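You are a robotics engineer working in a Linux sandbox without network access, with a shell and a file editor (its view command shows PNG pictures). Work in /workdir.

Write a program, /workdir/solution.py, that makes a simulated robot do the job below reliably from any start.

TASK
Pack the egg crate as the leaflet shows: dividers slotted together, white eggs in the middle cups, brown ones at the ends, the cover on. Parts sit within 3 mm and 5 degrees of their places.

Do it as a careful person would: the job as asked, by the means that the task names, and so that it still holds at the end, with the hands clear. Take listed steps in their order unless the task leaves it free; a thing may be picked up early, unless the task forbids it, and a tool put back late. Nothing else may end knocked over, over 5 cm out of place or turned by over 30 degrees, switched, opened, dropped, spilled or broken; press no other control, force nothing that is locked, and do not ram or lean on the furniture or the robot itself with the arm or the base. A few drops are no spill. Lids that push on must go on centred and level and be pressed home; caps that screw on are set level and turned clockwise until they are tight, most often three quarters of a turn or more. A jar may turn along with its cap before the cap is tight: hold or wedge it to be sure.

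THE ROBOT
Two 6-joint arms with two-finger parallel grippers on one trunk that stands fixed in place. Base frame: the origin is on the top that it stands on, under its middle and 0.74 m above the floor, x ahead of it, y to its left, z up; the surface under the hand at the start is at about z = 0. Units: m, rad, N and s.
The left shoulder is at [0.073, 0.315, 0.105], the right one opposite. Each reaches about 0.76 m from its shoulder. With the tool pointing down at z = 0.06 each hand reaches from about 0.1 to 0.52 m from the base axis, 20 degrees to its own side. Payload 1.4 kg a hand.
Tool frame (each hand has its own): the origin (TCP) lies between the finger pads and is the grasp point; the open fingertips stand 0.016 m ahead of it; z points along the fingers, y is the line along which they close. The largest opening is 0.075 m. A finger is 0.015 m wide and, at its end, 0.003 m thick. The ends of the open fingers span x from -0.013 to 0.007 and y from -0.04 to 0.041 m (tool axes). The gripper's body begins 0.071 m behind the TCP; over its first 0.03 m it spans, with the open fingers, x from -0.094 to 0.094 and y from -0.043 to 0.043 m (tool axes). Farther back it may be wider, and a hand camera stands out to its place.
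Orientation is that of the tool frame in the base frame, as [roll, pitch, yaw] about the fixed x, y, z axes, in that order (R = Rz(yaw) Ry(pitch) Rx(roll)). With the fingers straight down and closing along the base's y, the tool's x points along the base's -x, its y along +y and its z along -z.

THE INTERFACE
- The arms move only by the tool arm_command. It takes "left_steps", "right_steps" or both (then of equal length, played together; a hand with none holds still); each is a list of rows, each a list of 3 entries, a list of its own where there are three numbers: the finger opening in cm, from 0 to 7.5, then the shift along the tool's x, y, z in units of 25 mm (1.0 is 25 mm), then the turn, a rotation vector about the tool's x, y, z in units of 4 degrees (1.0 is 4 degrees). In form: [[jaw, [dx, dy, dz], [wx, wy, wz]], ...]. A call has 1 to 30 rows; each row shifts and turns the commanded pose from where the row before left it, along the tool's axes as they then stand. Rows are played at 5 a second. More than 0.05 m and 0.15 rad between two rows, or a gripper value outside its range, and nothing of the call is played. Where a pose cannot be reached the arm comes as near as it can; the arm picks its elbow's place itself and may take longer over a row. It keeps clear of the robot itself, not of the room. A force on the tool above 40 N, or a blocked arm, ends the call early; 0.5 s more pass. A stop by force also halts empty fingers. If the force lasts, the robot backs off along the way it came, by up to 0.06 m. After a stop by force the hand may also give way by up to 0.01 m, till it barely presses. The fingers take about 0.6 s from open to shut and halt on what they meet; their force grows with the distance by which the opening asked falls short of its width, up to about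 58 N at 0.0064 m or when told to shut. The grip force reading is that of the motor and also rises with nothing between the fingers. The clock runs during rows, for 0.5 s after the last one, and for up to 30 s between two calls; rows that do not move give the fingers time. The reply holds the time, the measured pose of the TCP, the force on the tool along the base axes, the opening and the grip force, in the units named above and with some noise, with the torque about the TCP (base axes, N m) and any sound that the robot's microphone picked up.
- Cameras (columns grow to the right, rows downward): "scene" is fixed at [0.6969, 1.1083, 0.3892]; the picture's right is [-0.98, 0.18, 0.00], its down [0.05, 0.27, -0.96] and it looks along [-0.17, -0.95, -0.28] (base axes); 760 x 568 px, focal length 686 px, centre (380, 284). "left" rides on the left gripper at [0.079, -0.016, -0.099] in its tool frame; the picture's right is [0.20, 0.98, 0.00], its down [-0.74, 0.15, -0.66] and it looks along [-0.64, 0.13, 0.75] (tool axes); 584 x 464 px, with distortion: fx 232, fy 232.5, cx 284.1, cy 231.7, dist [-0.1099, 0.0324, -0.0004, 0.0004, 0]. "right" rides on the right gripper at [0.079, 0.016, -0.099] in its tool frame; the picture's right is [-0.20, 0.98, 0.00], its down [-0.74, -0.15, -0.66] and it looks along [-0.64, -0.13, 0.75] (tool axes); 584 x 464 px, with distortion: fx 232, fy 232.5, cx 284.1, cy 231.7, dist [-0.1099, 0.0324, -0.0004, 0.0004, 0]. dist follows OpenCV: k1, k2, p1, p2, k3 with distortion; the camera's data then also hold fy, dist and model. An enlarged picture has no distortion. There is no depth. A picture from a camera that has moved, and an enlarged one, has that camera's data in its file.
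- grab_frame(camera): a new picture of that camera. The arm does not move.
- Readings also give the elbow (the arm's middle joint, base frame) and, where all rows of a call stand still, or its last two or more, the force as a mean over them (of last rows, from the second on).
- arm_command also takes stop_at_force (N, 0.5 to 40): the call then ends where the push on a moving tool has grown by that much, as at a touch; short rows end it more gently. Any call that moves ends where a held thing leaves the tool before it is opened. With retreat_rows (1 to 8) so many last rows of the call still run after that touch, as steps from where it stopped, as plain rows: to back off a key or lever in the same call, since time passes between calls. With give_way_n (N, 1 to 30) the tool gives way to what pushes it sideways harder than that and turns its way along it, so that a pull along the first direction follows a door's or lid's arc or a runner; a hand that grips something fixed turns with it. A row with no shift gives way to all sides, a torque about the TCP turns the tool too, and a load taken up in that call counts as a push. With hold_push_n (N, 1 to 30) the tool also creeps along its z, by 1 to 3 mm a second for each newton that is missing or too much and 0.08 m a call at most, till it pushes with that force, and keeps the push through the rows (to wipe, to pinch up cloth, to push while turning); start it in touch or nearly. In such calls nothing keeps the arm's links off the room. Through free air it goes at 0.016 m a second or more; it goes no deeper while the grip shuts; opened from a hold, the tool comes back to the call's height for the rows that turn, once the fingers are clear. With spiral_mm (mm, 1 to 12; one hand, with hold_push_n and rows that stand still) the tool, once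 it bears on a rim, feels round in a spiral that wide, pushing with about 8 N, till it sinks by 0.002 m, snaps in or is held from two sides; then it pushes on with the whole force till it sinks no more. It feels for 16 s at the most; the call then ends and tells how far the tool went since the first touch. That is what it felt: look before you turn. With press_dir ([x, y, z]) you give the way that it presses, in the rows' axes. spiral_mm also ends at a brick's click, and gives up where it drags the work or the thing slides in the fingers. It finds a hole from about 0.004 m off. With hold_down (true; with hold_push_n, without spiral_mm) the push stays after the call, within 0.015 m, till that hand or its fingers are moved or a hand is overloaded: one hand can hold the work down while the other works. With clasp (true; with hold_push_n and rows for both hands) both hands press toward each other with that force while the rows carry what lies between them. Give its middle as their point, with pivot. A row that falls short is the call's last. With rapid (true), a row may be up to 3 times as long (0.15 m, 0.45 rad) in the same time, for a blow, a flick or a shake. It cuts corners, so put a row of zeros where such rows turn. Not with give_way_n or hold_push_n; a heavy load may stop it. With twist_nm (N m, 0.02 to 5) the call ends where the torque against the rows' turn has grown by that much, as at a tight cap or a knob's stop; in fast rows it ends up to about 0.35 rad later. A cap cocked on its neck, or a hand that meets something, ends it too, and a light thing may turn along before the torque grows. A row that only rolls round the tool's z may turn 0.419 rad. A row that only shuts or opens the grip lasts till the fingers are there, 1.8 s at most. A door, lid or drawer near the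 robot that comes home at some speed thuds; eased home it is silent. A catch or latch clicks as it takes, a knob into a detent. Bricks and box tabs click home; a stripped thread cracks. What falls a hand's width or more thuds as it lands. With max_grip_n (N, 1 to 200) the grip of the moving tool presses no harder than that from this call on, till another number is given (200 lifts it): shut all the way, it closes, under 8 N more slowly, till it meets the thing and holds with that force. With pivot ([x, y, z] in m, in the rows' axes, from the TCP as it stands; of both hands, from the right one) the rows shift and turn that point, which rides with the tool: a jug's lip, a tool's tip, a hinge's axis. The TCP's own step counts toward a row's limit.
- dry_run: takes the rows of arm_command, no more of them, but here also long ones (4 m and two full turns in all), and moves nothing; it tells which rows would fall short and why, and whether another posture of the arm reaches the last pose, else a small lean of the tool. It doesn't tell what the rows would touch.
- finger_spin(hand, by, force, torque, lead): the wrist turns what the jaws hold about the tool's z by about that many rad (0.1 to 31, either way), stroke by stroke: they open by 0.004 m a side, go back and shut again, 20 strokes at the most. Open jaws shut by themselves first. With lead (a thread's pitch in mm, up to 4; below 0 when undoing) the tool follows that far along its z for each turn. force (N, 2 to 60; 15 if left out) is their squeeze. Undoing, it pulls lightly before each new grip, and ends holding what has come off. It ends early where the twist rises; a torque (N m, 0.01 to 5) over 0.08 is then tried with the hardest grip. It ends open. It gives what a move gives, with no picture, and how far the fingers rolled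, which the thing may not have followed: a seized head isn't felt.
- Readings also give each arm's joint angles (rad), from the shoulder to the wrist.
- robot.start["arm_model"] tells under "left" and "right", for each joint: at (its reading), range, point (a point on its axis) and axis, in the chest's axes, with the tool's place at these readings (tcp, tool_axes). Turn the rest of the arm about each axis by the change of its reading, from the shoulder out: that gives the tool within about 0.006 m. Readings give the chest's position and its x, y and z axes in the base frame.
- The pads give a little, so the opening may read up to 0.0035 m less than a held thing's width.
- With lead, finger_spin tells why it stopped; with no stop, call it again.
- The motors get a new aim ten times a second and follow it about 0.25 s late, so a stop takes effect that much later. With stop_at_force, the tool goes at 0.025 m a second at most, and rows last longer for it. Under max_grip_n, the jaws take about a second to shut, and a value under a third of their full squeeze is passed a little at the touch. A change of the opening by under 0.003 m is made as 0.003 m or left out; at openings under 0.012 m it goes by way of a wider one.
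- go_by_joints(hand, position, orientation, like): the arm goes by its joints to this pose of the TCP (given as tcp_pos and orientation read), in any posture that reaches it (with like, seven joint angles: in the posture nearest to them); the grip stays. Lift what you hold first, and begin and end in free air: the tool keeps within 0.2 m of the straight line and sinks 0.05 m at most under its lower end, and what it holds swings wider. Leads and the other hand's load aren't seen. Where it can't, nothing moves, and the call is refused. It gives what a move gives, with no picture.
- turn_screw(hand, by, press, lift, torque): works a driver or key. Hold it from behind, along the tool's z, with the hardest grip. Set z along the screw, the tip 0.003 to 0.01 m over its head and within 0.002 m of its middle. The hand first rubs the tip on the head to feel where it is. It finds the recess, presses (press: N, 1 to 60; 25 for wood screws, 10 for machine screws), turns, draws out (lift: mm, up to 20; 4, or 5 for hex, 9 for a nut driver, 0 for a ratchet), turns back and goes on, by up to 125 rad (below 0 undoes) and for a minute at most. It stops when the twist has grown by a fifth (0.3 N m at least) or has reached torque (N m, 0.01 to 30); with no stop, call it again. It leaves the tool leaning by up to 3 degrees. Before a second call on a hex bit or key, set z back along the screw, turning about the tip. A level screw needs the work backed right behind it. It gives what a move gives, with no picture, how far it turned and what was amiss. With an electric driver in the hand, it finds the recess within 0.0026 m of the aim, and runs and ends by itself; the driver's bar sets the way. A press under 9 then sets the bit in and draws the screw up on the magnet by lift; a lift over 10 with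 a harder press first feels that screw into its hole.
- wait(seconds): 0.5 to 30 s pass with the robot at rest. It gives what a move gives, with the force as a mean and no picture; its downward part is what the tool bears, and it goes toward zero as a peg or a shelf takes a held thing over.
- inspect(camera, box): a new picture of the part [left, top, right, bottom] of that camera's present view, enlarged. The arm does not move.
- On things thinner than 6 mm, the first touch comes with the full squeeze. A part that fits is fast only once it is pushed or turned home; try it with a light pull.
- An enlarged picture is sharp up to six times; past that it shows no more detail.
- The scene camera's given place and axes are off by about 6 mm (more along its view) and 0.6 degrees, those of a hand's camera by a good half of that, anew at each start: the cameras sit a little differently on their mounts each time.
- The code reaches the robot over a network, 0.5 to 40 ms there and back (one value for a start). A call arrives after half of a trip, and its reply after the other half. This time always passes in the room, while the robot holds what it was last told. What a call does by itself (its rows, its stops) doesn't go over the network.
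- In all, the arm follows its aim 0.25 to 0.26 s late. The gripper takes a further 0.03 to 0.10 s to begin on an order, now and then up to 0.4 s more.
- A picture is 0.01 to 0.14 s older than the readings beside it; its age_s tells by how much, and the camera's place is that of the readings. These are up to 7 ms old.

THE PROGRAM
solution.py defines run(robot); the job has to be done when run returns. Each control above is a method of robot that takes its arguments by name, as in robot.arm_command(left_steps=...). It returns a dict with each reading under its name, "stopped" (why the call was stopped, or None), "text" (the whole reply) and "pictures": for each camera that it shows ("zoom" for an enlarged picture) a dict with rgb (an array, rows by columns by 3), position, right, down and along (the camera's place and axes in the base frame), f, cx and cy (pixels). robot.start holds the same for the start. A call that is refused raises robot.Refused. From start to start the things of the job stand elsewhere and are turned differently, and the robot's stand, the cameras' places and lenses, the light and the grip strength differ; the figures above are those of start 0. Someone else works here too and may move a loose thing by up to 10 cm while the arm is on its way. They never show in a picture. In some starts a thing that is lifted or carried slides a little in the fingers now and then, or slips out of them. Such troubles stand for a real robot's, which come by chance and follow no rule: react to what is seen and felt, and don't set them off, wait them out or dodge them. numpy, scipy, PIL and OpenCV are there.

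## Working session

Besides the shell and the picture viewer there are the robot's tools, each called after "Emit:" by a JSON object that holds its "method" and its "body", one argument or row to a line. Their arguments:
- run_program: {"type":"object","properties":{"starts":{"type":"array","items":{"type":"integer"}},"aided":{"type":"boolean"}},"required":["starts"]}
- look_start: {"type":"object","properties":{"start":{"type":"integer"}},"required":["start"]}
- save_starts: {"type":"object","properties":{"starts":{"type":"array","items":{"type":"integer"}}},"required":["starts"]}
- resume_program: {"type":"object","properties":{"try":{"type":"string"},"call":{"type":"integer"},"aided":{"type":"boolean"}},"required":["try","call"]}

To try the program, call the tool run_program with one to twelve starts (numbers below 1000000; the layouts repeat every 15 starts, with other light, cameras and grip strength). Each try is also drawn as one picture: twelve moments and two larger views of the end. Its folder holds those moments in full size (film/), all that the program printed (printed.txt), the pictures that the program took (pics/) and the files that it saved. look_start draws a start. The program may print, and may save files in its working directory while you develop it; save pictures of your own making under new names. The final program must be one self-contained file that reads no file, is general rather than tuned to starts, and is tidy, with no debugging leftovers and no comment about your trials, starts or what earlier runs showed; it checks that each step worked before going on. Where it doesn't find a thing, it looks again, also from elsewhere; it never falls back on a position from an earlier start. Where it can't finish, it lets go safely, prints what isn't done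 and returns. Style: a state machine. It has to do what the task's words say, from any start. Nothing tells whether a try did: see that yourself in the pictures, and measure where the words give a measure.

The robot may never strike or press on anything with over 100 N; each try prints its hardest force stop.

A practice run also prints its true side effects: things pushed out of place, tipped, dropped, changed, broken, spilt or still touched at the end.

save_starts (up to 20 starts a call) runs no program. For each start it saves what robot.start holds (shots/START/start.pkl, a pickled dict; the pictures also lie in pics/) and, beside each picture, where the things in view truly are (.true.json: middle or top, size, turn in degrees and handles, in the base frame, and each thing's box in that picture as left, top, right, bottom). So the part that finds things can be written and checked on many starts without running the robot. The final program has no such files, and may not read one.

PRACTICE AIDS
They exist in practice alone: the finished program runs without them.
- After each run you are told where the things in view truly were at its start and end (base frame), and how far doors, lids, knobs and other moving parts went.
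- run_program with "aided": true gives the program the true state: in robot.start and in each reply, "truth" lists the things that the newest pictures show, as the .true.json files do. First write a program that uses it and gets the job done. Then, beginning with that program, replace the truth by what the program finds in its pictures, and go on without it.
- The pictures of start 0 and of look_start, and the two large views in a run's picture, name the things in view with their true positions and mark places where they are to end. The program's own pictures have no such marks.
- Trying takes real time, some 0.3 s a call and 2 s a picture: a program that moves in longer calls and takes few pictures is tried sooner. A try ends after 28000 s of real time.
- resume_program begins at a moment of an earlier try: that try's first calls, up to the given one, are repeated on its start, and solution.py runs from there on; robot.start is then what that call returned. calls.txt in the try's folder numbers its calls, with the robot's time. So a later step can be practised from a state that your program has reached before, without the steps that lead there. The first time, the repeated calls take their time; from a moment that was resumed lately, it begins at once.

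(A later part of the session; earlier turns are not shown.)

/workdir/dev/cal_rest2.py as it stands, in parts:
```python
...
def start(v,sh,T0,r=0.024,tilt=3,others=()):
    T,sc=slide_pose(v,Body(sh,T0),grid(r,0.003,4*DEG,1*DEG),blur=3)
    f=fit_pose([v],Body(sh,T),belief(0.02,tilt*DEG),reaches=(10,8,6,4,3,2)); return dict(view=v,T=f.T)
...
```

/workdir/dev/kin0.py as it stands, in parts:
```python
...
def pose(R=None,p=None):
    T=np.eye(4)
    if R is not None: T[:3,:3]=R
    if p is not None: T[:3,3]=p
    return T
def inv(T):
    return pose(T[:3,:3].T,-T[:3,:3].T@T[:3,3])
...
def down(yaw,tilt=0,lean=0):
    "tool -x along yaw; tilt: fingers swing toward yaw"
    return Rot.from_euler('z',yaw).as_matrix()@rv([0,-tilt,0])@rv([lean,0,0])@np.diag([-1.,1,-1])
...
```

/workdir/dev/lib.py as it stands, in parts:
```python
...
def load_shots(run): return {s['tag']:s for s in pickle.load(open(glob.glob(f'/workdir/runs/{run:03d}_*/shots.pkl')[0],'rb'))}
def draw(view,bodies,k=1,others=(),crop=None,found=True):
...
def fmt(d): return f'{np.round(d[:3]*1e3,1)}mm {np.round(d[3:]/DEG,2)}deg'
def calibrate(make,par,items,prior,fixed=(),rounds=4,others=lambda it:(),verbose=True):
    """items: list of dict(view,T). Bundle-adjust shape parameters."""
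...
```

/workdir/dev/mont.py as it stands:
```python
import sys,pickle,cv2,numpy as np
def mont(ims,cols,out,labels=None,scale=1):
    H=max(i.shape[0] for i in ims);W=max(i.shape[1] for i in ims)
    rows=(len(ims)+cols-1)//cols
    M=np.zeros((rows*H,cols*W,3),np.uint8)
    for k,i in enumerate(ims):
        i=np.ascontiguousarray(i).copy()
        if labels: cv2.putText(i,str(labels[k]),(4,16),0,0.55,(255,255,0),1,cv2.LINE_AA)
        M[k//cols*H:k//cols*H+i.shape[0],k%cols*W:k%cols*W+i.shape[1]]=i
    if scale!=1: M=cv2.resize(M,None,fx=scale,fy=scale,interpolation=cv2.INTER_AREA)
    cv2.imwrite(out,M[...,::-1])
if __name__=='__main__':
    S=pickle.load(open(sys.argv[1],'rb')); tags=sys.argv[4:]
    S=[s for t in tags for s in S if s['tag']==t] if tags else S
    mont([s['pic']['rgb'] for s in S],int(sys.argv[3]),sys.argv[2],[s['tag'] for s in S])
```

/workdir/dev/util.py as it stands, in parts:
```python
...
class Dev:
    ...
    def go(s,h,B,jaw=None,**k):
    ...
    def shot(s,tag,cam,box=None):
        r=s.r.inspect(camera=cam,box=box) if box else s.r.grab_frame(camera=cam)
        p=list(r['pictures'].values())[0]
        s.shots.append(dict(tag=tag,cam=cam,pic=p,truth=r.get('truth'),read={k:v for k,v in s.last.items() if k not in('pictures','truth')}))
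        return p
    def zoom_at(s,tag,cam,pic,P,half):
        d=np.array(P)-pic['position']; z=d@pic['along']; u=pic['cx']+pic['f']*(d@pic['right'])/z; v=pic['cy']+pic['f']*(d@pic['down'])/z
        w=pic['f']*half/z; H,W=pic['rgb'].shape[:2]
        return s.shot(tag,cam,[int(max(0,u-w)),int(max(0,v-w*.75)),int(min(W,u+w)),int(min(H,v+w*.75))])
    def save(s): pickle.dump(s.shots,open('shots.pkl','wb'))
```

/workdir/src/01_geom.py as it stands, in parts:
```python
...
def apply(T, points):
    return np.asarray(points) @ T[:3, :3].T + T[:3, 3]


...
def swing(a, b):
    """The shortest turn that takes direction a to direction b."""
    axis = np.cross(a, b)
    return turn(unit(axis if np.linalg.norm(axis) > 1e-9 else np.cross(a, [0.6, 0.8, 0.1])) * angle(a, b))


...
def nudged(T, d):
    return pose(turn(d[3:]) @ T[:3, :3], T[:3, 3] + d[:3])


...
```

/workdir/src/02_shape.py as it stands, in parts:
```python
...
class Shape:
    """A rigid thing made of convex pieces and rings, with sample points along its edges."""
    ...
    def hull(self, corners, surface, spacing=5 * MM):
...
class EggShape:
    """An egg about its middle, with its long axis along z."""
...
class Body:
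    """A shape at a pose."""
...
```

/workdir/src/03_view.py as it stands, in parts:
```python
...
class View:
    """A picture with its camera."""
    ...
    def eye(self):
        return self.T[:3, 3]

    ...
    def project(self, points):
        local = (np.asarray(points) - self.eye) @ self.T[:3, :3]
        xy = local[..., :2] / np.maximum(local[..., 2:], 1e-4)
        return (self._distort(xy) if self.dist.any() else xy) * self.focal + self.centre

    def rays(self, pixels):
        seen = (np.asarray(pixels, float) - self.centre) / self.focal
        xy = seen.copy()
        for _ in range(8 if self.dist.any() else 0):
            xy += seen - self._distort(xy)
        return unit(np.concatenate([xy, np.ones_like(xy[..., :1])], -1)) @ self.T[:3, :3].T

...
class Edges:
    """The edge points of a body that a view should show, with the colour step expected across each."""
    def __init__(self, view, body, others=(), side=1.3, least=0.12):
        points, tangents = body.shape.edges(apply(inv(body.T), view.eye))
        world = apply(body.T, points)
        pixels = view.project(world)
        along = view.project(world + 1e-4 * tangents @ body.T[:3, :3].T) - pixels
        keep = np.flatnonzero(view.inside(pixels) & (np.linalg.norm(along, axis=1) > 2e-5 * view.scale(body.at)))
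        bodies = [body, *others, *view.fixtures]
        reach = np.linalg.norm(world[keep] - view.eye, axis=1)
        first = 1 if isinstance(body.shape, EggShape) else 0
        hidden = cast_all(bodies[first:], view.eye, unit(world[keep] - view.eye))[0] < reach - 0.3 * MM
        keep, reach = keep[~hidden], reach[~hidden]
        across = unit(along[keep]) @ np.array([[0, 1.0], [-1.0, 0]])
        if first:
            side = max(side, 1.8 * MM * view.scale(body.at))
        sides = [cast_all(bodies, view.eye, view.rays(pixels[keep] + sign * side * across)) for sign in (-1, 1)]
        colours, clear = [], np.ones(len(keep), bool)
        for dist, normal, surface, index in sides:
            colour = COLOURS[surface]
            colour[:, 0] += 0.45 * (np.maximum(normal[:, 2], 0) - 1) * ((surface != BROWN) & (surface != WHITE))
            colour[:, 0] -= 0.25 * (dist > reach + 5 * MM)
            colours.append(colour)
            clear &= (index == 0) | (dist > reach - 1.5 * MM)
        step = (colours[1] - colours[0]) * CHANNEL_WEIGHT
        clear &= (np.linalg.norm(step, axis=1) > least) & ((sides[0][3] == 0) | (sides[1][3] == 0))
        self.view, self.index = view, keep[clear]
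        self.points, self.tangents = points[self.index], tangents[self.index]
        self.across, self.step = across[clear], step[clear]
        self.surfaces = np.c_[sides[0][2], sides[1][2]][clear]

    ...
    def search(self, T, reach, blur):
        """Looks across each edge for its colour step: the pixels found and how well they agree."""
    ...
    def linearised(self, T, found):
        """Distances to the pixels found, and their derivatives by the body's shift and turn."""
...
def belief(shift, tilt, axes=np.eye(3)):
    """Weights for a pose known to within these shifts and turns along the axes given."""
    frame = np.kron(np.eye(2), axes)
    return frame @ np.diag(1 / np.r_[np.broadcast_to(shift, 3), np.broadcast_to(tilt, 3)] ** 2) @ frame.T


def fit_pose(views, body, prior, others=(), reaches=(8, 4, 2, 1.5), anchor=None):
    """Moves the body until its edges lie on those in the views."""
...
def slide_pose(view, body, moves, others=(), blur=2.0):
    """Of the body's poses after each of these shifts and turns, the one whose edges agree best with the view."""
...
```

View /workdir/v/a.png

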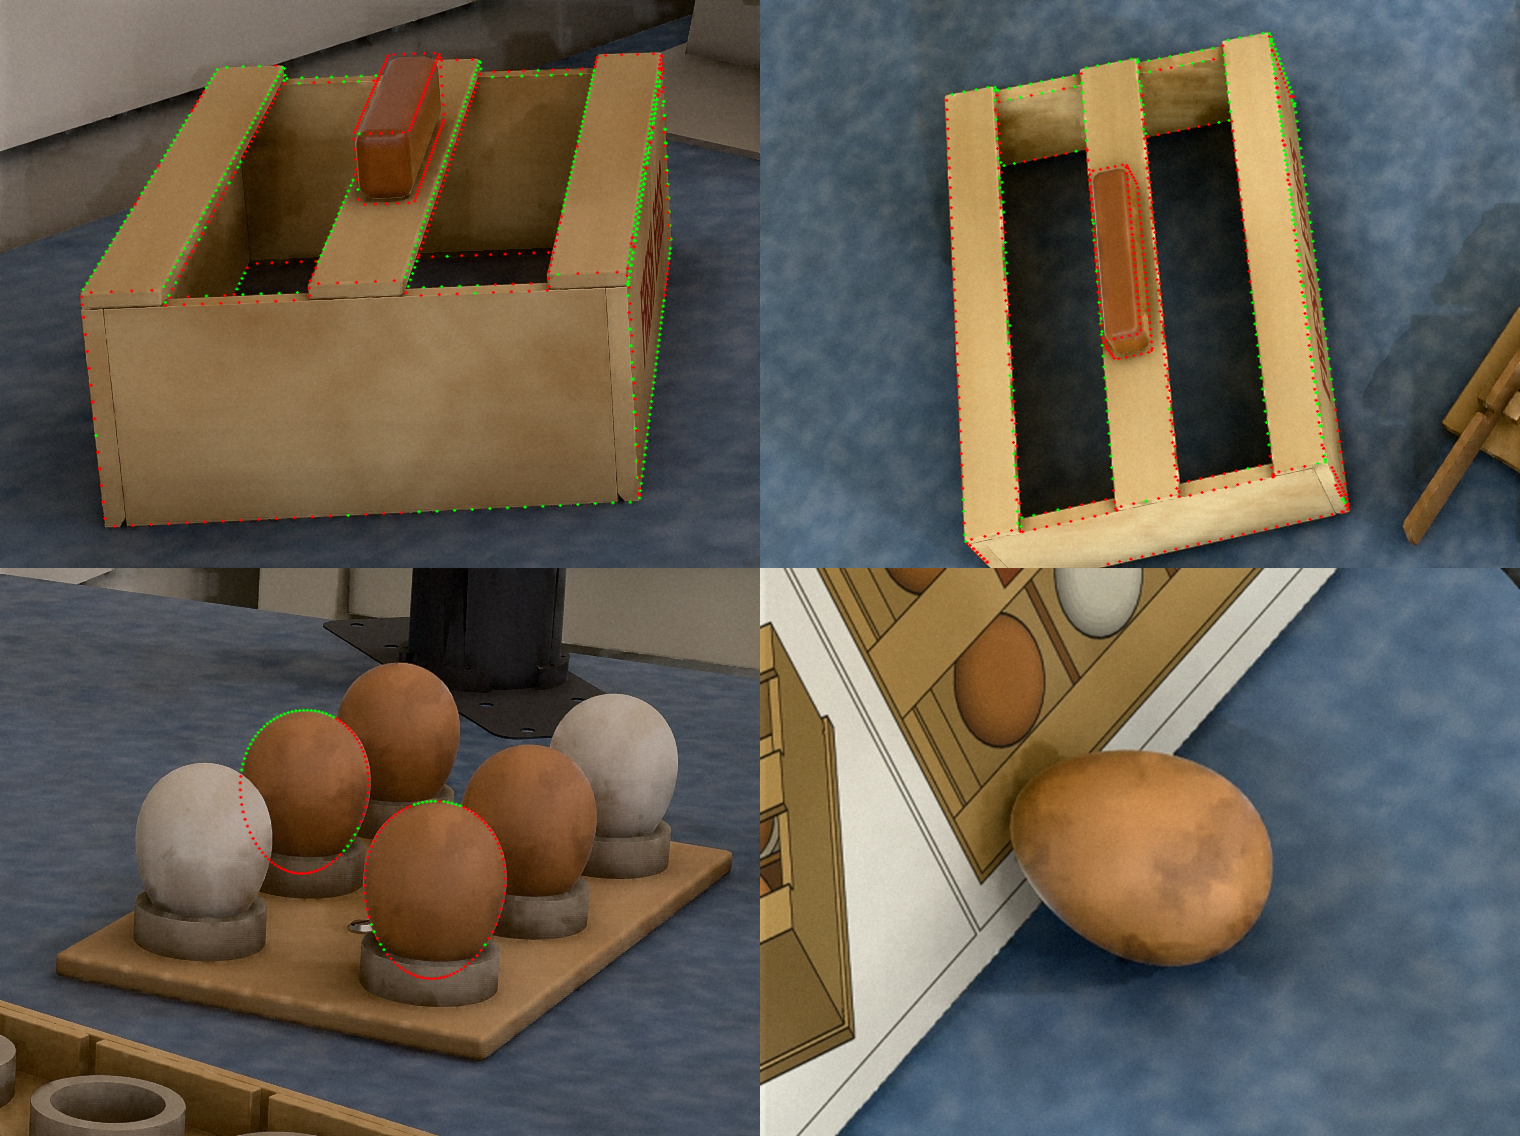

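```bash
cd /workdir; cat > dev/cal4.py <<'E'
exec(open('/workdir/dev/lib.py').read())
S=load_shots(5)
par=dict(radius=21.5,half=28.5,taper=4,full=0)
mk=lambda radius,half,taper,full: EggShape(BROWN,radius*MM,half*MM,taper/30,full/30)
def at(v,u,d): return pose(p=v.eye+v.rays(np.array(u,float))*d)
v=View(S['s_egg1']['pic']); vv=View(S['s_eggs']['pic']); items=[]
for w,u,p,tilt in((v,(383,290),(0.499,-0.245,0.022),101),(vv,(556,163),(0.251,-0.388,0.021),84)):
    best=None
    for yaw in range(0,360,20):
        T=at(w,u,np.linalg.norm(np.array(p)-w.eye)); T[:3,:3]=swing(Z,[math.cos(yaw*DEG)*math.sin(tilt*DEG),math.sin(yaw*DEG)*math.sin(tilt*DEG),math.cos(tilt*DEG)])
        f=fit_pose([w],Body(mk(**par),T),belief(0.003,[0.5*DEG,0.5*DEG,20*DEG]),reaches=(14,10,8,6,4,3,2))
        if best is None or f.support>best.support: best=f
    print(best.support,best.misfit,best.T[:3,2]); items.append(dict(view=w,T=best.T))
calibrate(mk,par,items,belief(0.001,[0.1*DEG,0.1*DEG,5*DEG]),rounds=7)
mont([draw(it['view'],[Body(mk(**par),it['T'])]) for it in items],2,'v/a.png')
E
python3 dev/cal4.py
cat > dev/exp3.py <<'E'
def run(robot):
    D=Dev(robot); sc=robot.start['pictures']['scene']
    T=pose(down(0.9),[0.36,0.62,0.10])
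    D.go('left',pose(down(0),[0.25,0.58,0.14])); D.go('left',T)
    for j in (7.5,4.0,0.0):
        D.go('left',T,j); r=D.go('left',T,j); print(r['left_grip_width'],r['left_grasp_force'])
        D.shot(f'h{j}','left'); D.shot(f'hz{j}','left',[174,150,394,325])
        D.zoom_at(f's{j}','scene',sc,T[:3,3]+[0,0,0.07],0.16)
    for k,yaw in enumerate((0.0,1.4,2.4)):
        T=pose(down(yaw),[0.36,0.62,0.10])
        for j in (0.0,7.5):
            D.go('left',T,j); D.go('left',T,j); D.zoom_at(f's{k}_{j}','scene',sc,T[:3,3]+[0,0,0.07],0.16)
    D.zoom_at(f'arm','scene',sc,[0.25,0.5,0.22],0.33)
    D.save()
E
cat dev/kin0.py dev/util.py dev/exp3.py > solution.py
```

```text
0.6979166666666666 0.3629809317235523 [-0.953 -0.238 -0.19 ]
0.90625 0.3148901517361874 [ 0.748 -0.655  0.11 ]
{'radius': '21.56±0.04', 'half': '28.44±0.05', 'taper': '4.05±0.15', 'full': '0.15±0.25'}
['0.70/0.30', '0.91/0.30']
```

Emit:
{"method": "run_program", "body": {
  "starts": [2]
}}

```text
start 2: the program ran to its end; ended at 31 s after 36 calls; force stops 0; side effects: none; picture: runs/006_start2/film.png
truly, at the start (base frame, m): egg crate middle [0.405, 0.184, 0.014], turned -94.0 degrees; long divider middle [0.583, 0.364, 0.019], turned -135.0 degrees; short divider middle [0.52, 0.428, 0.019], turned -135.0 degrees; short divider middle [0.552, 0.396, 0.019], turned -135.0 degrees; brown hen egg middle [0.211, -0.056, 0.038], turned -135.0 degrees; white hen egg middle [0.267, -0.001, 0.038], turned -135.0 degrees; brown hen egg middle [0.156, -0.111, 0.038], turned -135.0 degrees; brown hen egg middle [0.211, 0.054, 0.038], turned -135.0 degrees; white hen egg middle [0.101, -0.056, 0.038], turned -135.0 degrees; brown hen egg middle [0.156, -0.001, 0.038],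 turned -135.0 degrees; crate cover middle [0.778, 0.288, 0.047], turned -179.0 degrees; leaflet middle [0.57, -0.136, 0.133], turned -134.0 degrees
truly, at the end (base frame, m): egg crate middle [0.405, 0.184, 0.014], turned -94.0 degrees; long divider middle [0.583, 0.364, 0.019], turned -135.0 degrees; short divider middle [0.52, 0.428, 0.019], turned -135.0 degrees; short divider middle [0.552, 0.396, 0.019], turned -135.0 degrees; brown hen egg middle [0.211, -0.056, 0.038], turned -135.0 degrees; white hen egg middle [0.267, -0.001, 0.038], turned -135.0 degrees; brown hen egg middle [0.156, -0.111, 0.038], turned -135.0 degrees; brown hen egg middle [0.211, 0.054, 0.038], turned -135.0 degrees; white hen egg middle [0.101, -0.056, 0.038], turned -135.0 degrees; brown hen egg middle [0.156, -0.001, 0.038], turned -135.0 degrees; crate cover middle [0.778, 0.288, 0.047], turned -179.0 degrees; leaflet middle [0.57, -0.136, 0.133], turned -134.0 degrees
left hand out of reach, approached as far as the arm can row 6 (row 6: joint 4 at its end (1 is at the shoulder); short by 0.009 m and 0.052 rad)
0.0749 0.0
0.04 0.1
0.0 44.3
```

```bash
cd /workdir; P=runs/006_start2/shots.pkl
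python3 dev/mont.py $P v/a.png 2 s0_0.0 s0_7.5 s2_0.0 s2_7.5
python3 dev/mont.py $P v/b.png 3 hz7.5 hz4.0 hz0.0 h7.5 h4.0 h0.0
```

```text
(no output)
```

View /workdir/v/a.png

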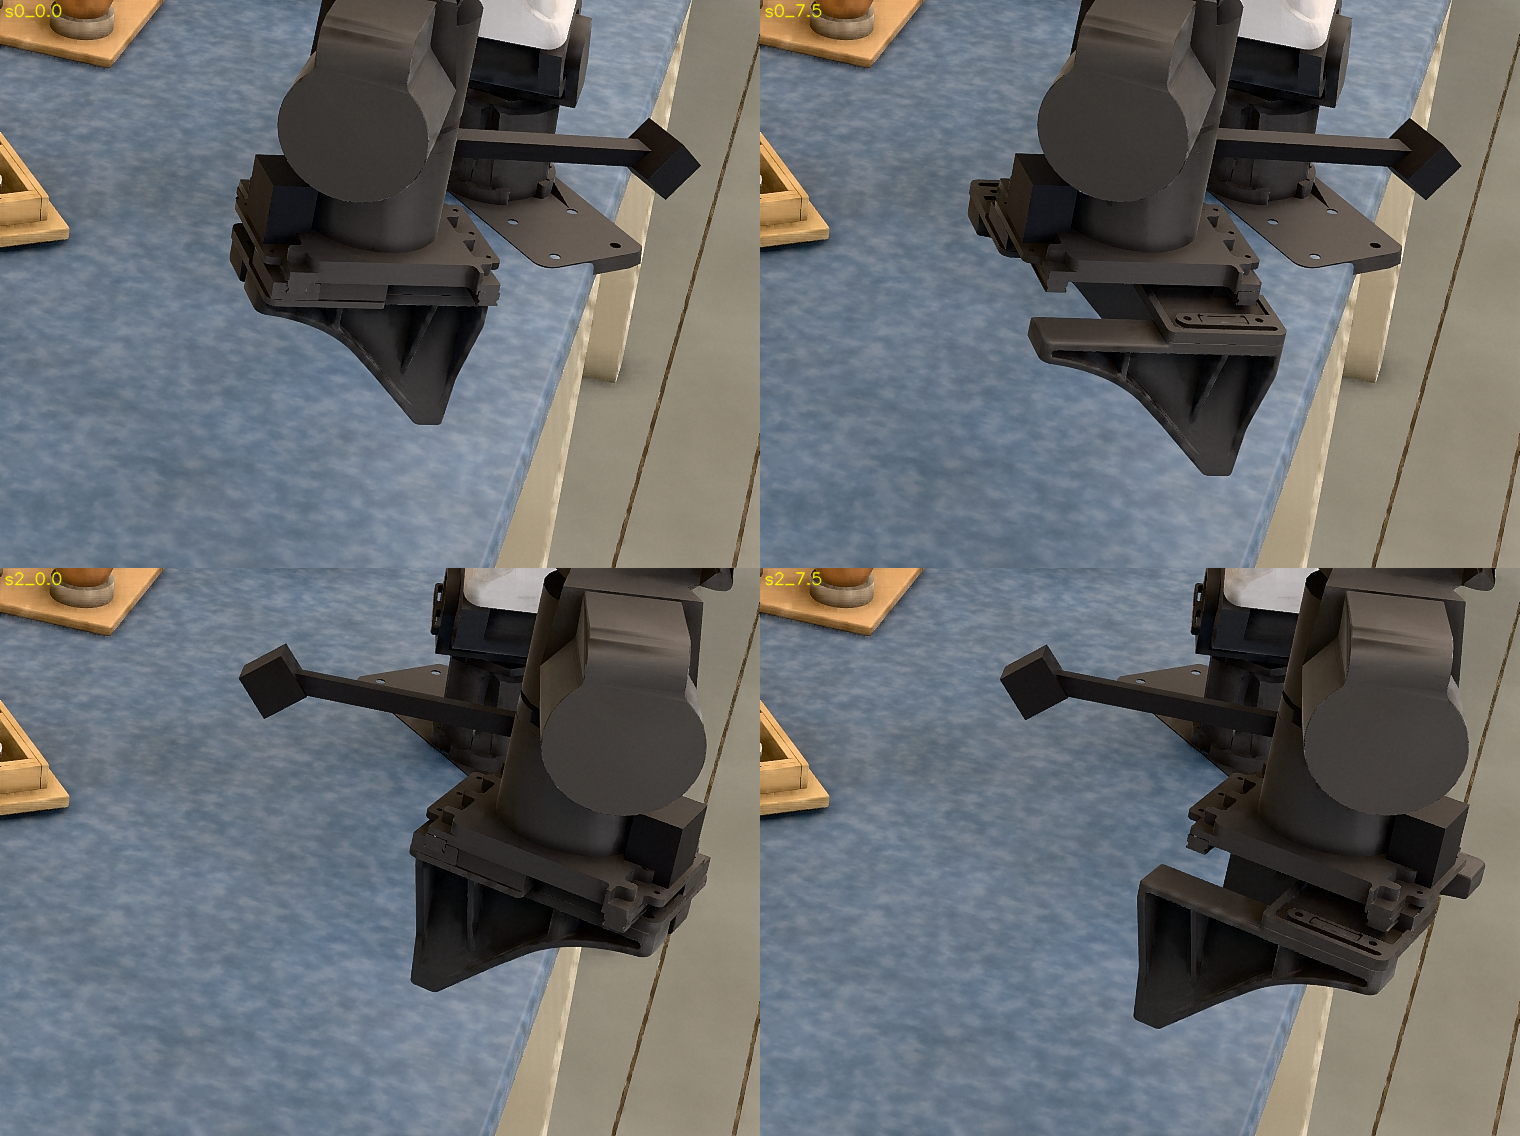

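View /workdir/v/b.png

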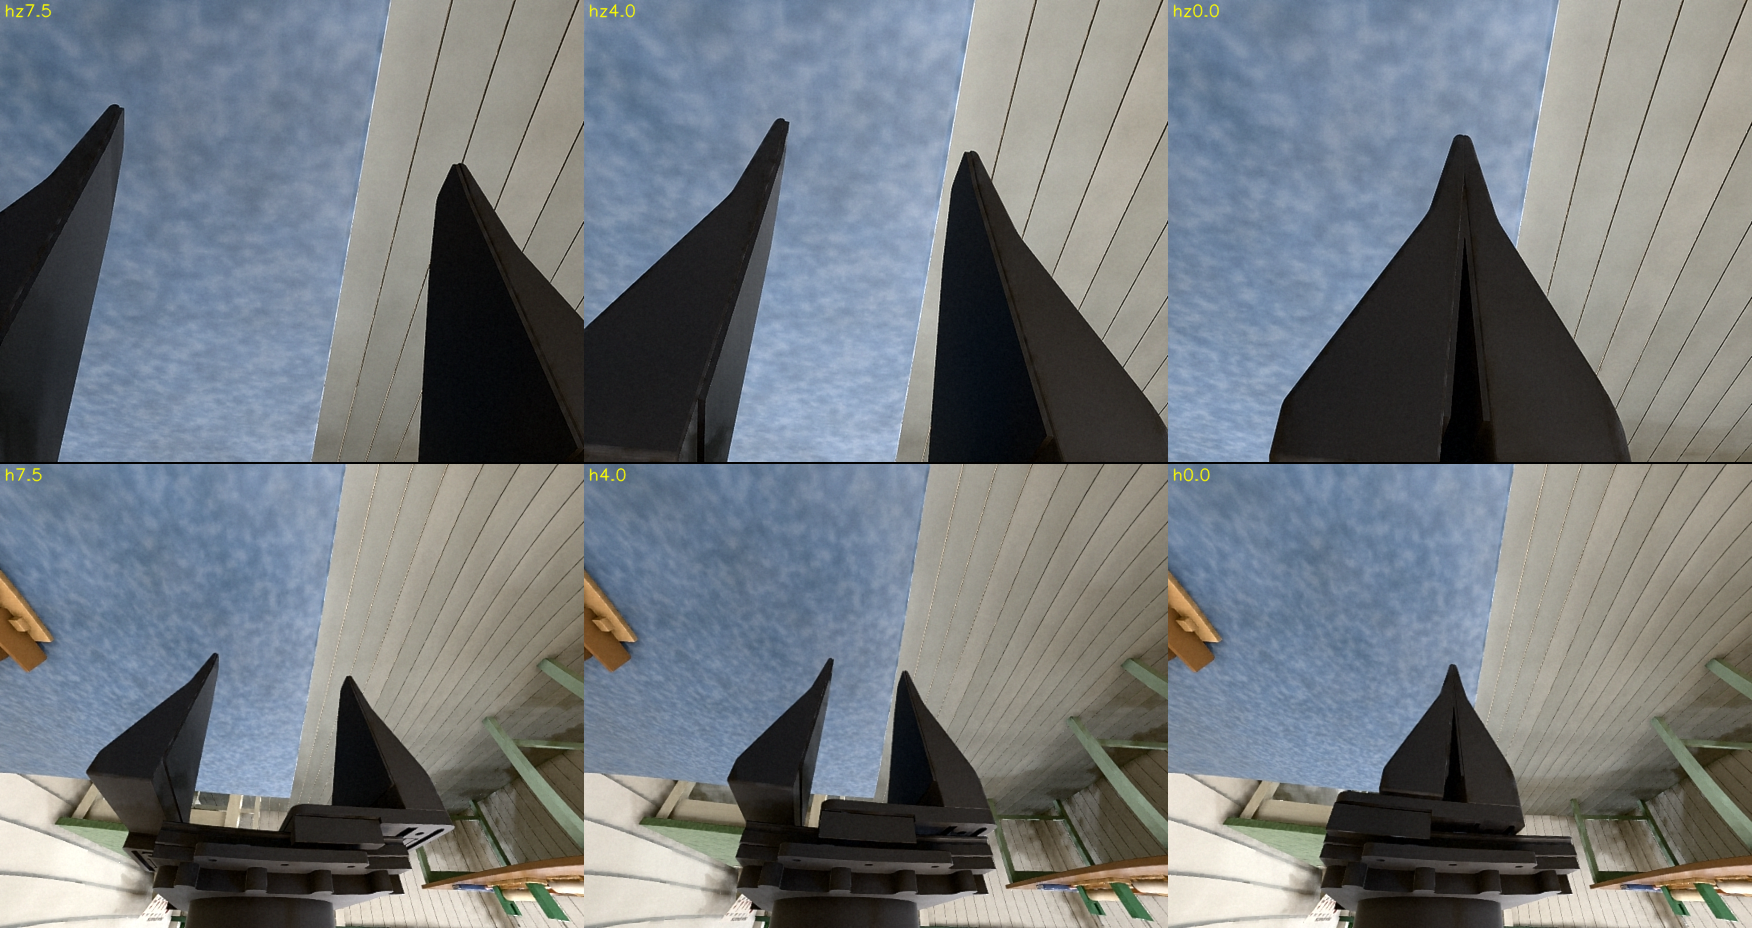

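```bash
cd /workdir; cat > dev/cal5.py <<'E'
exec(open('/workdir/dev/lib.py').read())
from scipy.optimize import least_squares
S=load_shots(6)
def reading(r,h): return pose(Rotation.from_euler('xyz',r[h+'_orientation']).as_matrix(),r[h+'_tcp_pos'])
V={}
for t in('hz7.5','hz4.0','hz0.0','h7.5','h4.0','h0.0'):
    v=View(S[t]['pic']); v.T=inv(reading(S[t]['read'],'left'))@v.T; V[t]=v
def tri(name,obs):
    def res(x): return np.concatenate([V[t].project(np.array([x[0],x[3]+g*(x[1]+float(t.lstrip('hz'))*5),x[2]])*MM)-u for t,g,u in obs]+[[x[3]*0.01]])
    o=least_squares(res,[0,1,0,0]); print(name,o.x,np.abs(o.fun).max())
tri('tip inner near',[('hz7.5',-1,(123,108)),('hz4.0',-1,(205,122)),('hz7.5',1,(457,165)),('hz4.0',1,(383,153))])
tri('tip inner far',[('hz7.5',-1,(123,152)),('hz7.5',1,(437,200)),('hz4.0',1,(368,190))])
tri('kink',[('hz7.5',-1,(50,176)),('hz4.0',-1,(148,192)),('hz0.0',-1,(261,212)),('hz7.5',1,(521,248)),('hz4.0',1,(435,235)),('hz0.0',1,(329,217))])
tri('outer base',[('h7.5',-1,(97,291)),('h4.0',-1,(150,297)),('h0.0',-1,(217,302)),('h7.5',1,(428,310)),('h4.0',1,(379,309)),('h0.0',1,(338,306))])
tri('outer base2',[('h7.5',-1,(87,308)),('h4.0',-1,(144,314)),('h0.0',-1,(211,322))])
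tri('inner base',[('h7.5',-1,(163,293)),('h4.0',-1,(220,299)),('h7.5',1,(397,316)),('h4.0',1,(348,312))])
# scene side view
for t in('s0_0.0','s2_0.0'):
    v=View(S[t]['pic']); T=reading(S[t]['read'],'left'); v.T=inv(T)@v.T
    P={'s0_0.0':[('tipfar',(416,424),1.5),('tipnear',(440,424),1.5),('kink',(456,370),5),('basenear',(486,315),22),('curve',(372,362),8),('curve2',(335,325),17),('basefar',(255,305),22),('bodyfar',(236,225),-40),('bodynear',(498,265),40),('box',(253,156),-15),('cam',(700,165),-16),('camlow',(667,198),-5),('camtop',(650,118),-25),('motor',(356,130),100),('motorlow',(356,202),100)],
       's2_0.0':[('tipfar',(436,424),-1.5),('tipnear',(411,413),-1.5)]}[t]
    for n,u,y in P:
        d=v.rays(np.array(u,float)); print(t,n,(v.eye+d*(y*MM-v.eye[1])/d[1])*1e3)
E
python3 dev/cal5.py
```

```text
tip inner near [ 7.809  0.008  9.807 -1.296] 0.5033771144899504
tip inner far [-4.726  0.22  11.72  -1.174] 1.8691052324542738
kink [  9.681   6.404 -18.019  -1.772] 2.959931964137411
outer base [ 10.771  20.108 -57.938  -5.32 ] 9.250438297018945
outer base2 [  8.591  25.45  -65.371  -0.004] 1.9232831843530676
inner base [ 15.583   0.548 -60.769  -2.62 ] 2.0039983491211615
s0_0.0 tipfar [ 1.547  1.5   24.646]
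s0_0.0 tipnear [12.358  1.5   24.86 ]
s0_0.0 kink [14.439  5.    -5.94 ]
s0_0.0 basenear [ 16.882  22.    -44.953]
s0_0.0 curve [-24.392   8.    -12.804]
s0_0.0 curve2 [-45.851  17.    -37.904]
s0_0.0 basefar [-82.911  22.    -51.733]
s0_0.0 bodyfar [-76.776 -40.    -54.624]
s0_0.0 bodynear [ 11.154  40.    -80.671]
s0_0.0 box [ -79.786  -15.    -103.354]
s0_0.0 cam [116.061 -16.    -95.288]
s0_0.0 camlow [ 98.884  -5.    -85.441]
s0_0.0 camtop [  94.67  -25.   -113.85]
s0_0.0 motor [ -75.666  100.    -177.068]
s0_0.0 motorlow [ -72.173  100.    -146.111]
s2_0.0 tipfar [-13.352  -1.5    20.207]
s2_0.0 tipnear [-1.382 -1.5   19.903]
```

```bash
cd /workdir; python3 - <<'E'
s=open('src/03_view.py').read()
s=s.replace("""            colour[:, 0] += 0.45 * (np.maximum(normal[:, 2], 0) - 1) * ((surface != BROWN) & (surface != WHITE))
            colour[:, 0] -= 0.25 * (dist > reach + 5 * MM)
""","""            colour[:, 0] += 0.45 * (np.maximum(normal[:, 2], 0) - 1) * (surface < BROWN)
            colour[:, 0] -= 0.25 * (dist > reach + 5 * MM) * (surface != HAND)
""")
open('src/03_view.py','w').write(s)
E
cat > dev/cal6.py <<'E'
exec(open('/workdir/dev/lib.py').read())
m=lambda *a: np.array(a)*MM
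def reading(r,h): return pose(Rotation.from_euler('xyz',r[h+'_orientation']).as_matrix(),r[h+'_tcp_pos'])
def fingers(w,n0,f0,t0,z1,n1,f1,t1,i1,z2,n2,f2,t2,i2):
    s=Shape()
    lv=[(16,n0,f0,0,t0),(z1,n1,f1,i1,t1),(z2,n2,f2,i2,t2)]
    for g in(-1,1):
        for a,b in zip(lv,lv[1:]):
            s.hull([m(x,g*(w/2+y),z) for z,n,f,i,t in(a,b) for x in(n,f) for y in(i,t)],HAND,2*MM)
        s.box(m(-90,16),m(g*(w/2-(45 if g>0 else 0)),g*(w/2+27)),m(-72,z2-1),HAND,0)
    return s
par=dict(n0=5.5,f0=-7,t0=2.3,z1=-12,n1=7.4,f1=-26,t1=6.4,i1=0.2,z2=-53,n2=11,f2=-56,t2=21,i2=0.6)
items=[]
S=load_shots(6)
for t in('hz7.5','hz4.0','hz0.0','h7.5','h4.0','h0.0'): items.append(dict(view=View(S[t]['pic']),T0=reading(S[t]['read'],'left'),w=float(t.lstrip('hz'))*10))
for s_ in range(15):
    d=pickle.load(open(f'shots/{s_}/start.pkl','rb'))
    for h in('left','right'): items.append(dict(view=View(d['pictures'][h]),T0=reading(d,h),w=75))
prior=belief(0.005,0.3*DEG)
for it in items:
    sh=fingers(it['w'],**par); T0=it['T0']
    g=np.array([(*(T0[:3,:3]@m(x,y,z)),0,0,0) for x in range(-9,10,3) for y in np.arange(-9,10,1.5) for z in range(-9,10,3)])
    T,sc=slide_pose(it['view'],Body(sh,T0),g); it['T']=fit_pose([it['view']],Body(sh,T),prior,reaches=(6,4,3,2),anchor=T0).T
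names=list(par)
for rnd in range(6):
    n=len(names); H=np.eye(n)/2**2; g=np.zeros(n)
    for it in items:
        v=it['view']; sh=fingers(it['w'],**par)
        f=fit_pose([v],Body(sh,it['T']),prior,reaches=(3,2),anchor=it['T0']); it['T']=T=f.T; it['fit']=f
        e=Edges(v,Body(sh,T)); reach=[6,4,3,2,2,2][rnd]; px,mm=e.search(T,reach,0.6); miss,J=e.linearised(T,px); p0=v.project(apply(T,e.points))
        shs=[fingers(it['w'],**{**par,k:par[k]+0.001}) for k in names] if it is items[0] or it['w']!=lastw else shs; lastw=it['w']
        Js=np.column_stack([((v.project(apply(T,s.points[e.index]))-p0)*e.across).sum(1)/0.001 if len(s.points)==len(sh.points) else np.zeros(len(e)) for s in shs])
        w=mm/(1+(miss/(0.5*reach))**2)**2/0.6**2
        A=J.T@(J*w[:,None])+prior; B=J.T@(Js*w[:,None]); C=Js.T@(Js*w[:,None])
        H+=C-B.T@np.linalg.solve(A,B); g+=Js.T@(w*miss)-B.T@np.linalg.solve(A,J.T@(w*miss)+prior@gap(T,it['T0']))
    d=np.linalg.solve(H,g)
    for k,x in zip(names,d): par[k]+=x
print({k:round(float(x),2) for k,x in par.items()})
G=np.array([gap(np.eye(4),inv(it['T0'])@it['T']) for it in items])
for it,g in list(zip(items,G))[:16]: print(fmt(g),f"{it['fit'].support:.2f} {it['fit'].misfit:.2f}")
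print('mean',fmt(G[6:].mean(0)),'sd',fmt(G[6:].std(0)), 'min support',min(it['fit'].support for it in items))
mont([draw(it['view'],[Body(fingers(it['w'],**par),it['T'])]) for it in [items[0],items[2],items[7]]],3,'v/a.png')
E
python3 dev/cal6.py
```

```text
{'n0': 5.76, 'f0': -5.5, 't0': 2.67, 'z1': -7.98, 'n1': 4.9, 'f1': -25.05, 't1': 7.5, 'i1': 0.25, 'z2': -45.97, 'n2': 5.38, 'f2': -63.53, 't2': 22.85, 'i2': 3.78}
[ 1.4 -1.4 -4.3]mm [ 0.28  0.06 -0.13]deg 0.88 0.53
[ 1.3 -1.3 -4.2]mm [0.35 0.28 0.01]deg 0.77 0.52
[-1.   0.1 -0.7]mm [ 0.09  0.01 -0.  ]deg 0.21 0.61
[ 1.2 -1.3 -4.8]mm [ 0.33 -0.17 -0.09]deg 0.96 0.33
[ 7.9 -1.1  6.7]mm [0.06 0.01 0.11]deg 0.26 0.52
[-7.3  0.5  3.1]mm [ 0.21 -0.22 -0.05]deg 0.94 0.22
[-0.8  0.1  0.6]mm [ 0.03 -0.06  0.05]deg 0.96 0.29
[-1.  -0.1  5.6]mm [ 0.   -0.1  -0.09]deg 0.92 0.32
[-1.4 -1.3 -5.8]mm [0.22 0.23 0.02]deg 0.93 0.25
[-1.3 -0.8 -0.3]mm [-0.17  0.22 -0.05]deg 0.87 0.37
[ 1.1 -1.  -4.9]mm [ 0.22 -0.07 -0.07]deg 0.91 0.29
[-1.   0.5  3.1]mm [-0.34  0.04  0.03]deg 0.76 0.42
[ 3.5  2.5 -4.7]mm [-0.16 -0.12 -0.01]deg 0.90 0.31
[-0.7  0.8 -0.7]mm [-0.13  0.01  0.15]deg 0.54 0.44
[ 6.4 -3.  -6.3]mm [-0.02 -0.09 -0.07]deg 0.94 0.25
[ 0.3  2.7 -1.1]mm [-0.08  0.07 -0.11]deg 0.77 0.32
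mean [-0.6 -0.1 -0.5]mm [-0.05  0.04  0.01]deg sd [3.4 2.1 3.4]mm [0.18 0.13 0.1 ]deg min support 0.20967741935483872
```

View /workdir/v/a.png

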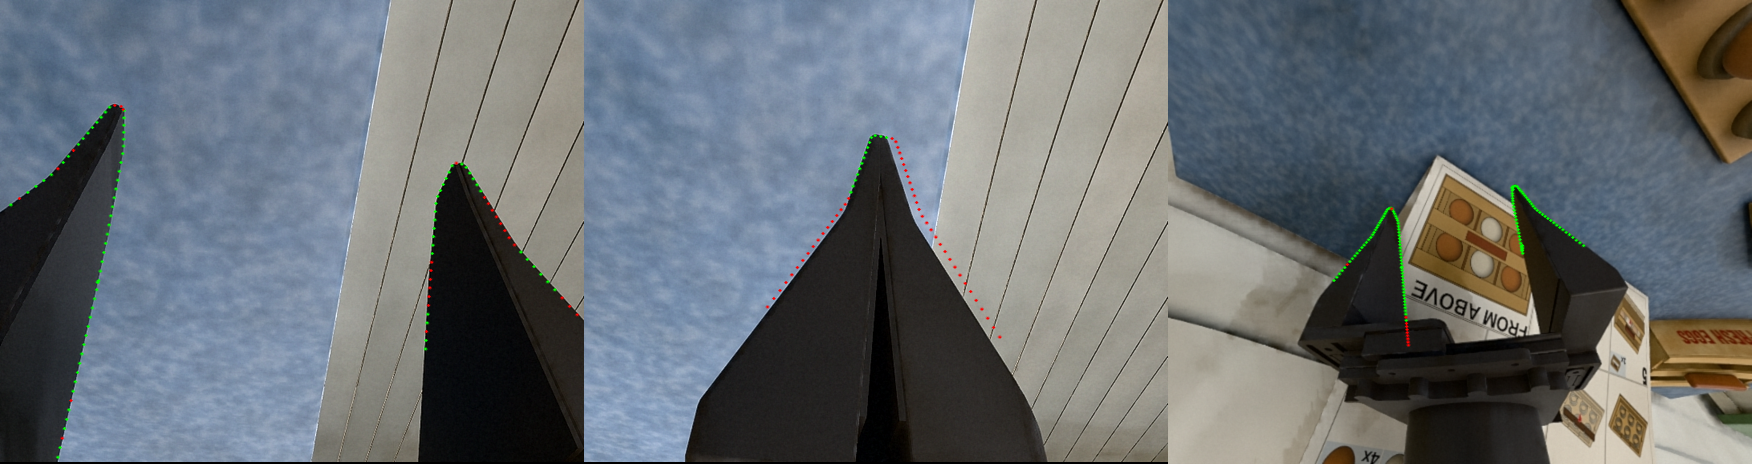

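```bash
cd /workdir; cat > dev/cal7.py <<'E'
exec(open('/workdir/dev/cal6.py').read().split("par=dict")[0])
par=dict(n0=5.8,f0=-6,t0=2.2,z1=-12,n1=8,f1=-27,t1=6,i1=0.2,z2=-53,n2=11,f2=-60,t2=20,i2=1)
S=load_shots(6); items=[]
for t in('hz7.5','hz4.0','hz0.0','h7.5','h4.0','h0.0'):
    v=View(S[t]['pic']); r=S[t]['read']; v.T=inv(reading(r,'left'))@v.T; items.append(dict(view=v,w=r['left_grip_width']*1e3))
# the same mount in all
T=pose(p=m(1.3,-1.3,-4.5)); names=list(par); prior=belief(0.005,0.3*DEG); p_init=dict(par)
for reach in(12,10,8,6,4,3,2,2,2):
    n=len(names); H=np.zeros((n+6,n+6)); g=np.zeros(n+6); H[:6,:6]=prior; g[:6]=prior@gap(T,np.eye(4)); H[6:,6:]=np.eye(n)/2**2; g[6:]=[(p_init[k]-par[k])/4 for k in names]
    for it in items:
        v=it['view']; sh=fingers(it['w'],**par); e=Edges(v,Body(sh,T)); px,mm=e.search(T,reach,max(.6,reach/5)); miss,J=e.linearised(T,px); p0=v.project(apply(T,e.points))
        shs=[fingers(it['w'],**{**par,k:par[k]+0.001}) for k in names]
        Js=np.column_stack([((v.project(apply(T,s.points[e.index]))-p0)*e.across).sum(1)/0.001 if len(s.points)==len(sh.points) else np.zeros(len(e)) for s in shs])
        w=mm/(1+(miss/(0.5*reach))**2)**2/0.6**2; J=np.c_[J,Js]; H+=J.T@(J*w[:,None]); g+=J.T@(w*miss); it['s']=np.mean((mm>.4)&(abs(miss)<1))
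    d=np.linalg.solve(H,g); T=nudged(T,d[:6])
    for k,x in zip(names,d[6:]): par[k]+=x
print({k:round(float(x),2) for k,x in par.items()},fmt(gap(np.eye(4),T)),[round(it['s'],2) for it in items])
ims=[draw(it['view'],[Body(fingers(it['w'],**par),T)]) for it in items[:3]]
sh=fingers(75,**par); G=[]
for s_ in range(15):
    d=pickle.load(open(f'shots/{s_}/start.pkl','rb'))
    for h in('left','right'):
        v=View(d['pictures'][h]); v.T=inv(reading(d,h))@v.T
        g=np.array([(*m(x,y,z),0,0,0) for x in range(-10,11,2) for y in np.arange(-9,10,1.) for z in range(-10,11,2)])
        T,sc=slide_pose(v,Body(sh,np.eye(4)),g); f=fit_pose([v],Body(sh,T),prior,reaches=(6,4,3,2),anchor=np.eye(4)); G.append(gap(np.eye(4),f.T))
        print(s_,h,fmt(G[-1]),f'{f.support:.2f} {f.misfit:.2f}',fmt(f.spread))
G=np.array(G); print('mean',fmt(G.mean(0)),'sd',fmt(G.std(0)))
mont(ims,3,'v/a.png')
E
python3 dev/cal7.py
```

```text
{'n0': 7.46, 'f0': -6.19, 't0': 1.48, 'z1': -13.06, 'n1': 8.31, 'f1': -28.06, 't1': 6.24, 'i1': 0.24, 'z2': -52.12, 'n2': 10.85, 'f2': -60.4, 't2': 21.27, 'i2': 2.28} [ 1.  -1.7 -4.5]mm [-0.46  0.2  -0.43]deg [np.float64(0.87), np.float64(0.35), np.float64(0.9), np.float64(0.81), np.float64(0.78), np.float64(0.96)]
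0 left [-1.  -0.1  0.2]mm [-0.46  0.5   0.06]deg 0.90 0.38 [0.1 0.1 0.2]mm [0.13 0.18 0.22]deg
0 right [-1.2  0.2  5.1]mm [ 0.31  0.32 -0.15]deg 0.90 0.40 [0.1 0.1 0.2]mm [0.15 0.19 0.23]deg
1 left [-1.7 -1.5 -6.3]mm [-0.27  0.49 -0.06]deg 0.90 0.44 [0.1 0.1 0.2]mm [0.12 0.19 0.22]deg
1 right [-1.5 -0.6 -0.8]mm [ 0.28  0.41 -0.16]deg 0.77 0.44 [0.1 0.1 0.3]mm [0.15 0.2  0.23]deg
2 left [ 0.9 -1.1 -5.5]mm [-0.24  0.41 -0.  ]deg 0.90 0.40 [0.1 0.1 0.2]mm [0.13 0.19 0.22]deg
2 right [-1.2  0.7  2.5]mm [-0.09  0.33 -0.01]deg 0.74 0.42 [0.1 0.1 0.3]mm [0.16 0.21 0.23]deg
3 left [ 3.1  2.  -5.3]mm [-0.51  0.16 -0.14]deg 0.87 0.56 [0.1 0.1 0.3]mm [0.15 0.2  0.24]deg
3 right [-0.9  1.  -1.8]mm [-0.05  0.29  0.03]deg 0.50 0.47 [0.2 0.1 0.4]mm [0.16 0.21 0.26]deg
4 left [ 6.  -3.2 -6.9]mm [-0.25  0.39  0.  ]deg 0.89 0.47 [0.1 0.1 0.2]mm [0.15 0.18 0.23]deg
4 right [-0.1  2.9 -1.4]mm [ 0.22  0.36 -0.11]deg 0.70 0.40 [0.1 0.1 0.3]mm [0.15 0.2  0.23]deg
5 left [2.9 4.6 0.6]mm [-0.43  0.37 -0.03]deg 0.93 0.57 [0.1 0.1 0.3]mm [0.15 0.2  0.23]deg
5 right [ 1.1 -1.4 -0.9]mm [ 0.26  0.35 -0.18]deg 0.62 0.45 [0.2 0.1 0.3]mm [0.16 0.22 0.24]deg
6 left [ 5.6  0.4 -3.1]mm [-0.16  0.41  0.05]deg 0.71 0.51 [0.1 0.1 0.3]mm [0.18 0.22 0.24]deg
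6 right [ 2.2  2.1 -0.6]mm [ 0.08  0.17 -0.06]deg 0.19 0.29 [0.2 0.1 0.4]mm [0.21 0.26 0.25]deg
7 left [-5.7 -0.6 -3.3]mm [-0.24  0.39 -0.01]deg 0.88 0.43 [0.1 0.1 0.3]mm [0.13 0.19 0.24]deg
7 right [-3.2 -3.1  2.6]mm [ 0.33  0.19 -0.08]deg 0.72 0.49 [0.2 0.1 0.3]mm [0.17 0.21 0.23]deg
8 left [-4.2  2.4  4.1]mm [ 0.29  0.54 -0.14]deg 0.76 0.39 [0.2 0.1 0.3]mm [0.17 0.22 0.22]deg
8 right [-5.8 -4.6 -2.4]mm [0.16 0.09 0.1 ]deg 0.65 0.38 [0.2 0.1 0.3]mm [0.15 0.19 0.24]deg
9 left [-0.1 -2.5  1.2]mm [-0.47  0.55  0.07]deg 0.90 0.43 [0.1 0.1 0.3]mm [0.14 0.19 0.23]deg
9 right [ 2.3  1.6 -2.2]mm [0.34 0.37 0.  ]deg 0.78 0.44 [0.1 0.1 0.2]mm [0.16 0.2  0.22]deg
10 left [-3.4 -0.5  4.5]mm [-0.57  0.17  0.12]deg 0.90 0.52 [0.1 0.1 0.3]mm [0.15 0.21 0.23]deg
10 right [-5.2 -0.7  2.6]mm [ 0.27  0.27 -0.14]deg 0.50 0.42 [0.2 0.2 0.4]mm [0.24 0.25 0.25]deg
11 left [-4.4 -1.3  0.8]mm [-0.51  0.29  0.02]deg 0.82 0.41 [0.1 0.1 0.3]mm [0.15 0.21 0.23]deg
11 right [-0.9  0.9 -7.2]mm [ 0.27  0.16 -0.14]deg 0.82 0.38 [0.1 0.1 0.2]mm [0.14 0.19 0.22]deg
12 left [-5.7  1.7  3.4]mm [-0.79  0.13  0.12]deg 0.87 0.51 [0.2 0.1 0.3]mm [0.14 0.21 0.24]deg
12 right [-0.7 -2.1  1.9]mm [ 0.4   0.1  -0.16]deg 0.54 0.39 [0.2 0.1 0.4]mm [0.2  0.25 0.25]deg
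13 left [ 3.2 -0.2 -4.2]mm [-0.56  0.45  0.1 ]deg 0.88 0.44 [0.1 0.1 0.2]mm [0.15 0.19 0.22]deg
13 right [-5.2  1.3 -1. ]mm [0.3  0.25 0.01]deg 0.71 0.45 [0.1 0.1 0.3]mm [0.2  0.24 0.22]deg
14 left [-2.3 -1.6 -4.2]mm [-0.64  0.2  -0.02]deg 0.84 0.45 [0.1 0.1 0.2]mm [0.15 0.22 0.23]deg
14 right [ 1.  -1.5 -1.5]mm [ 0.25  0.41 -0.2 ]deg 0.90 0.45 [0.2 0.1 0.2]mm [0.16 0.22 0.23]deg
mean [-0.9 -0.2 -1. ]mm [-0.08  0.32 -0.04]deg sd [3.2 2.  3.4]mm [0.36 0.13 0.09]deg
```

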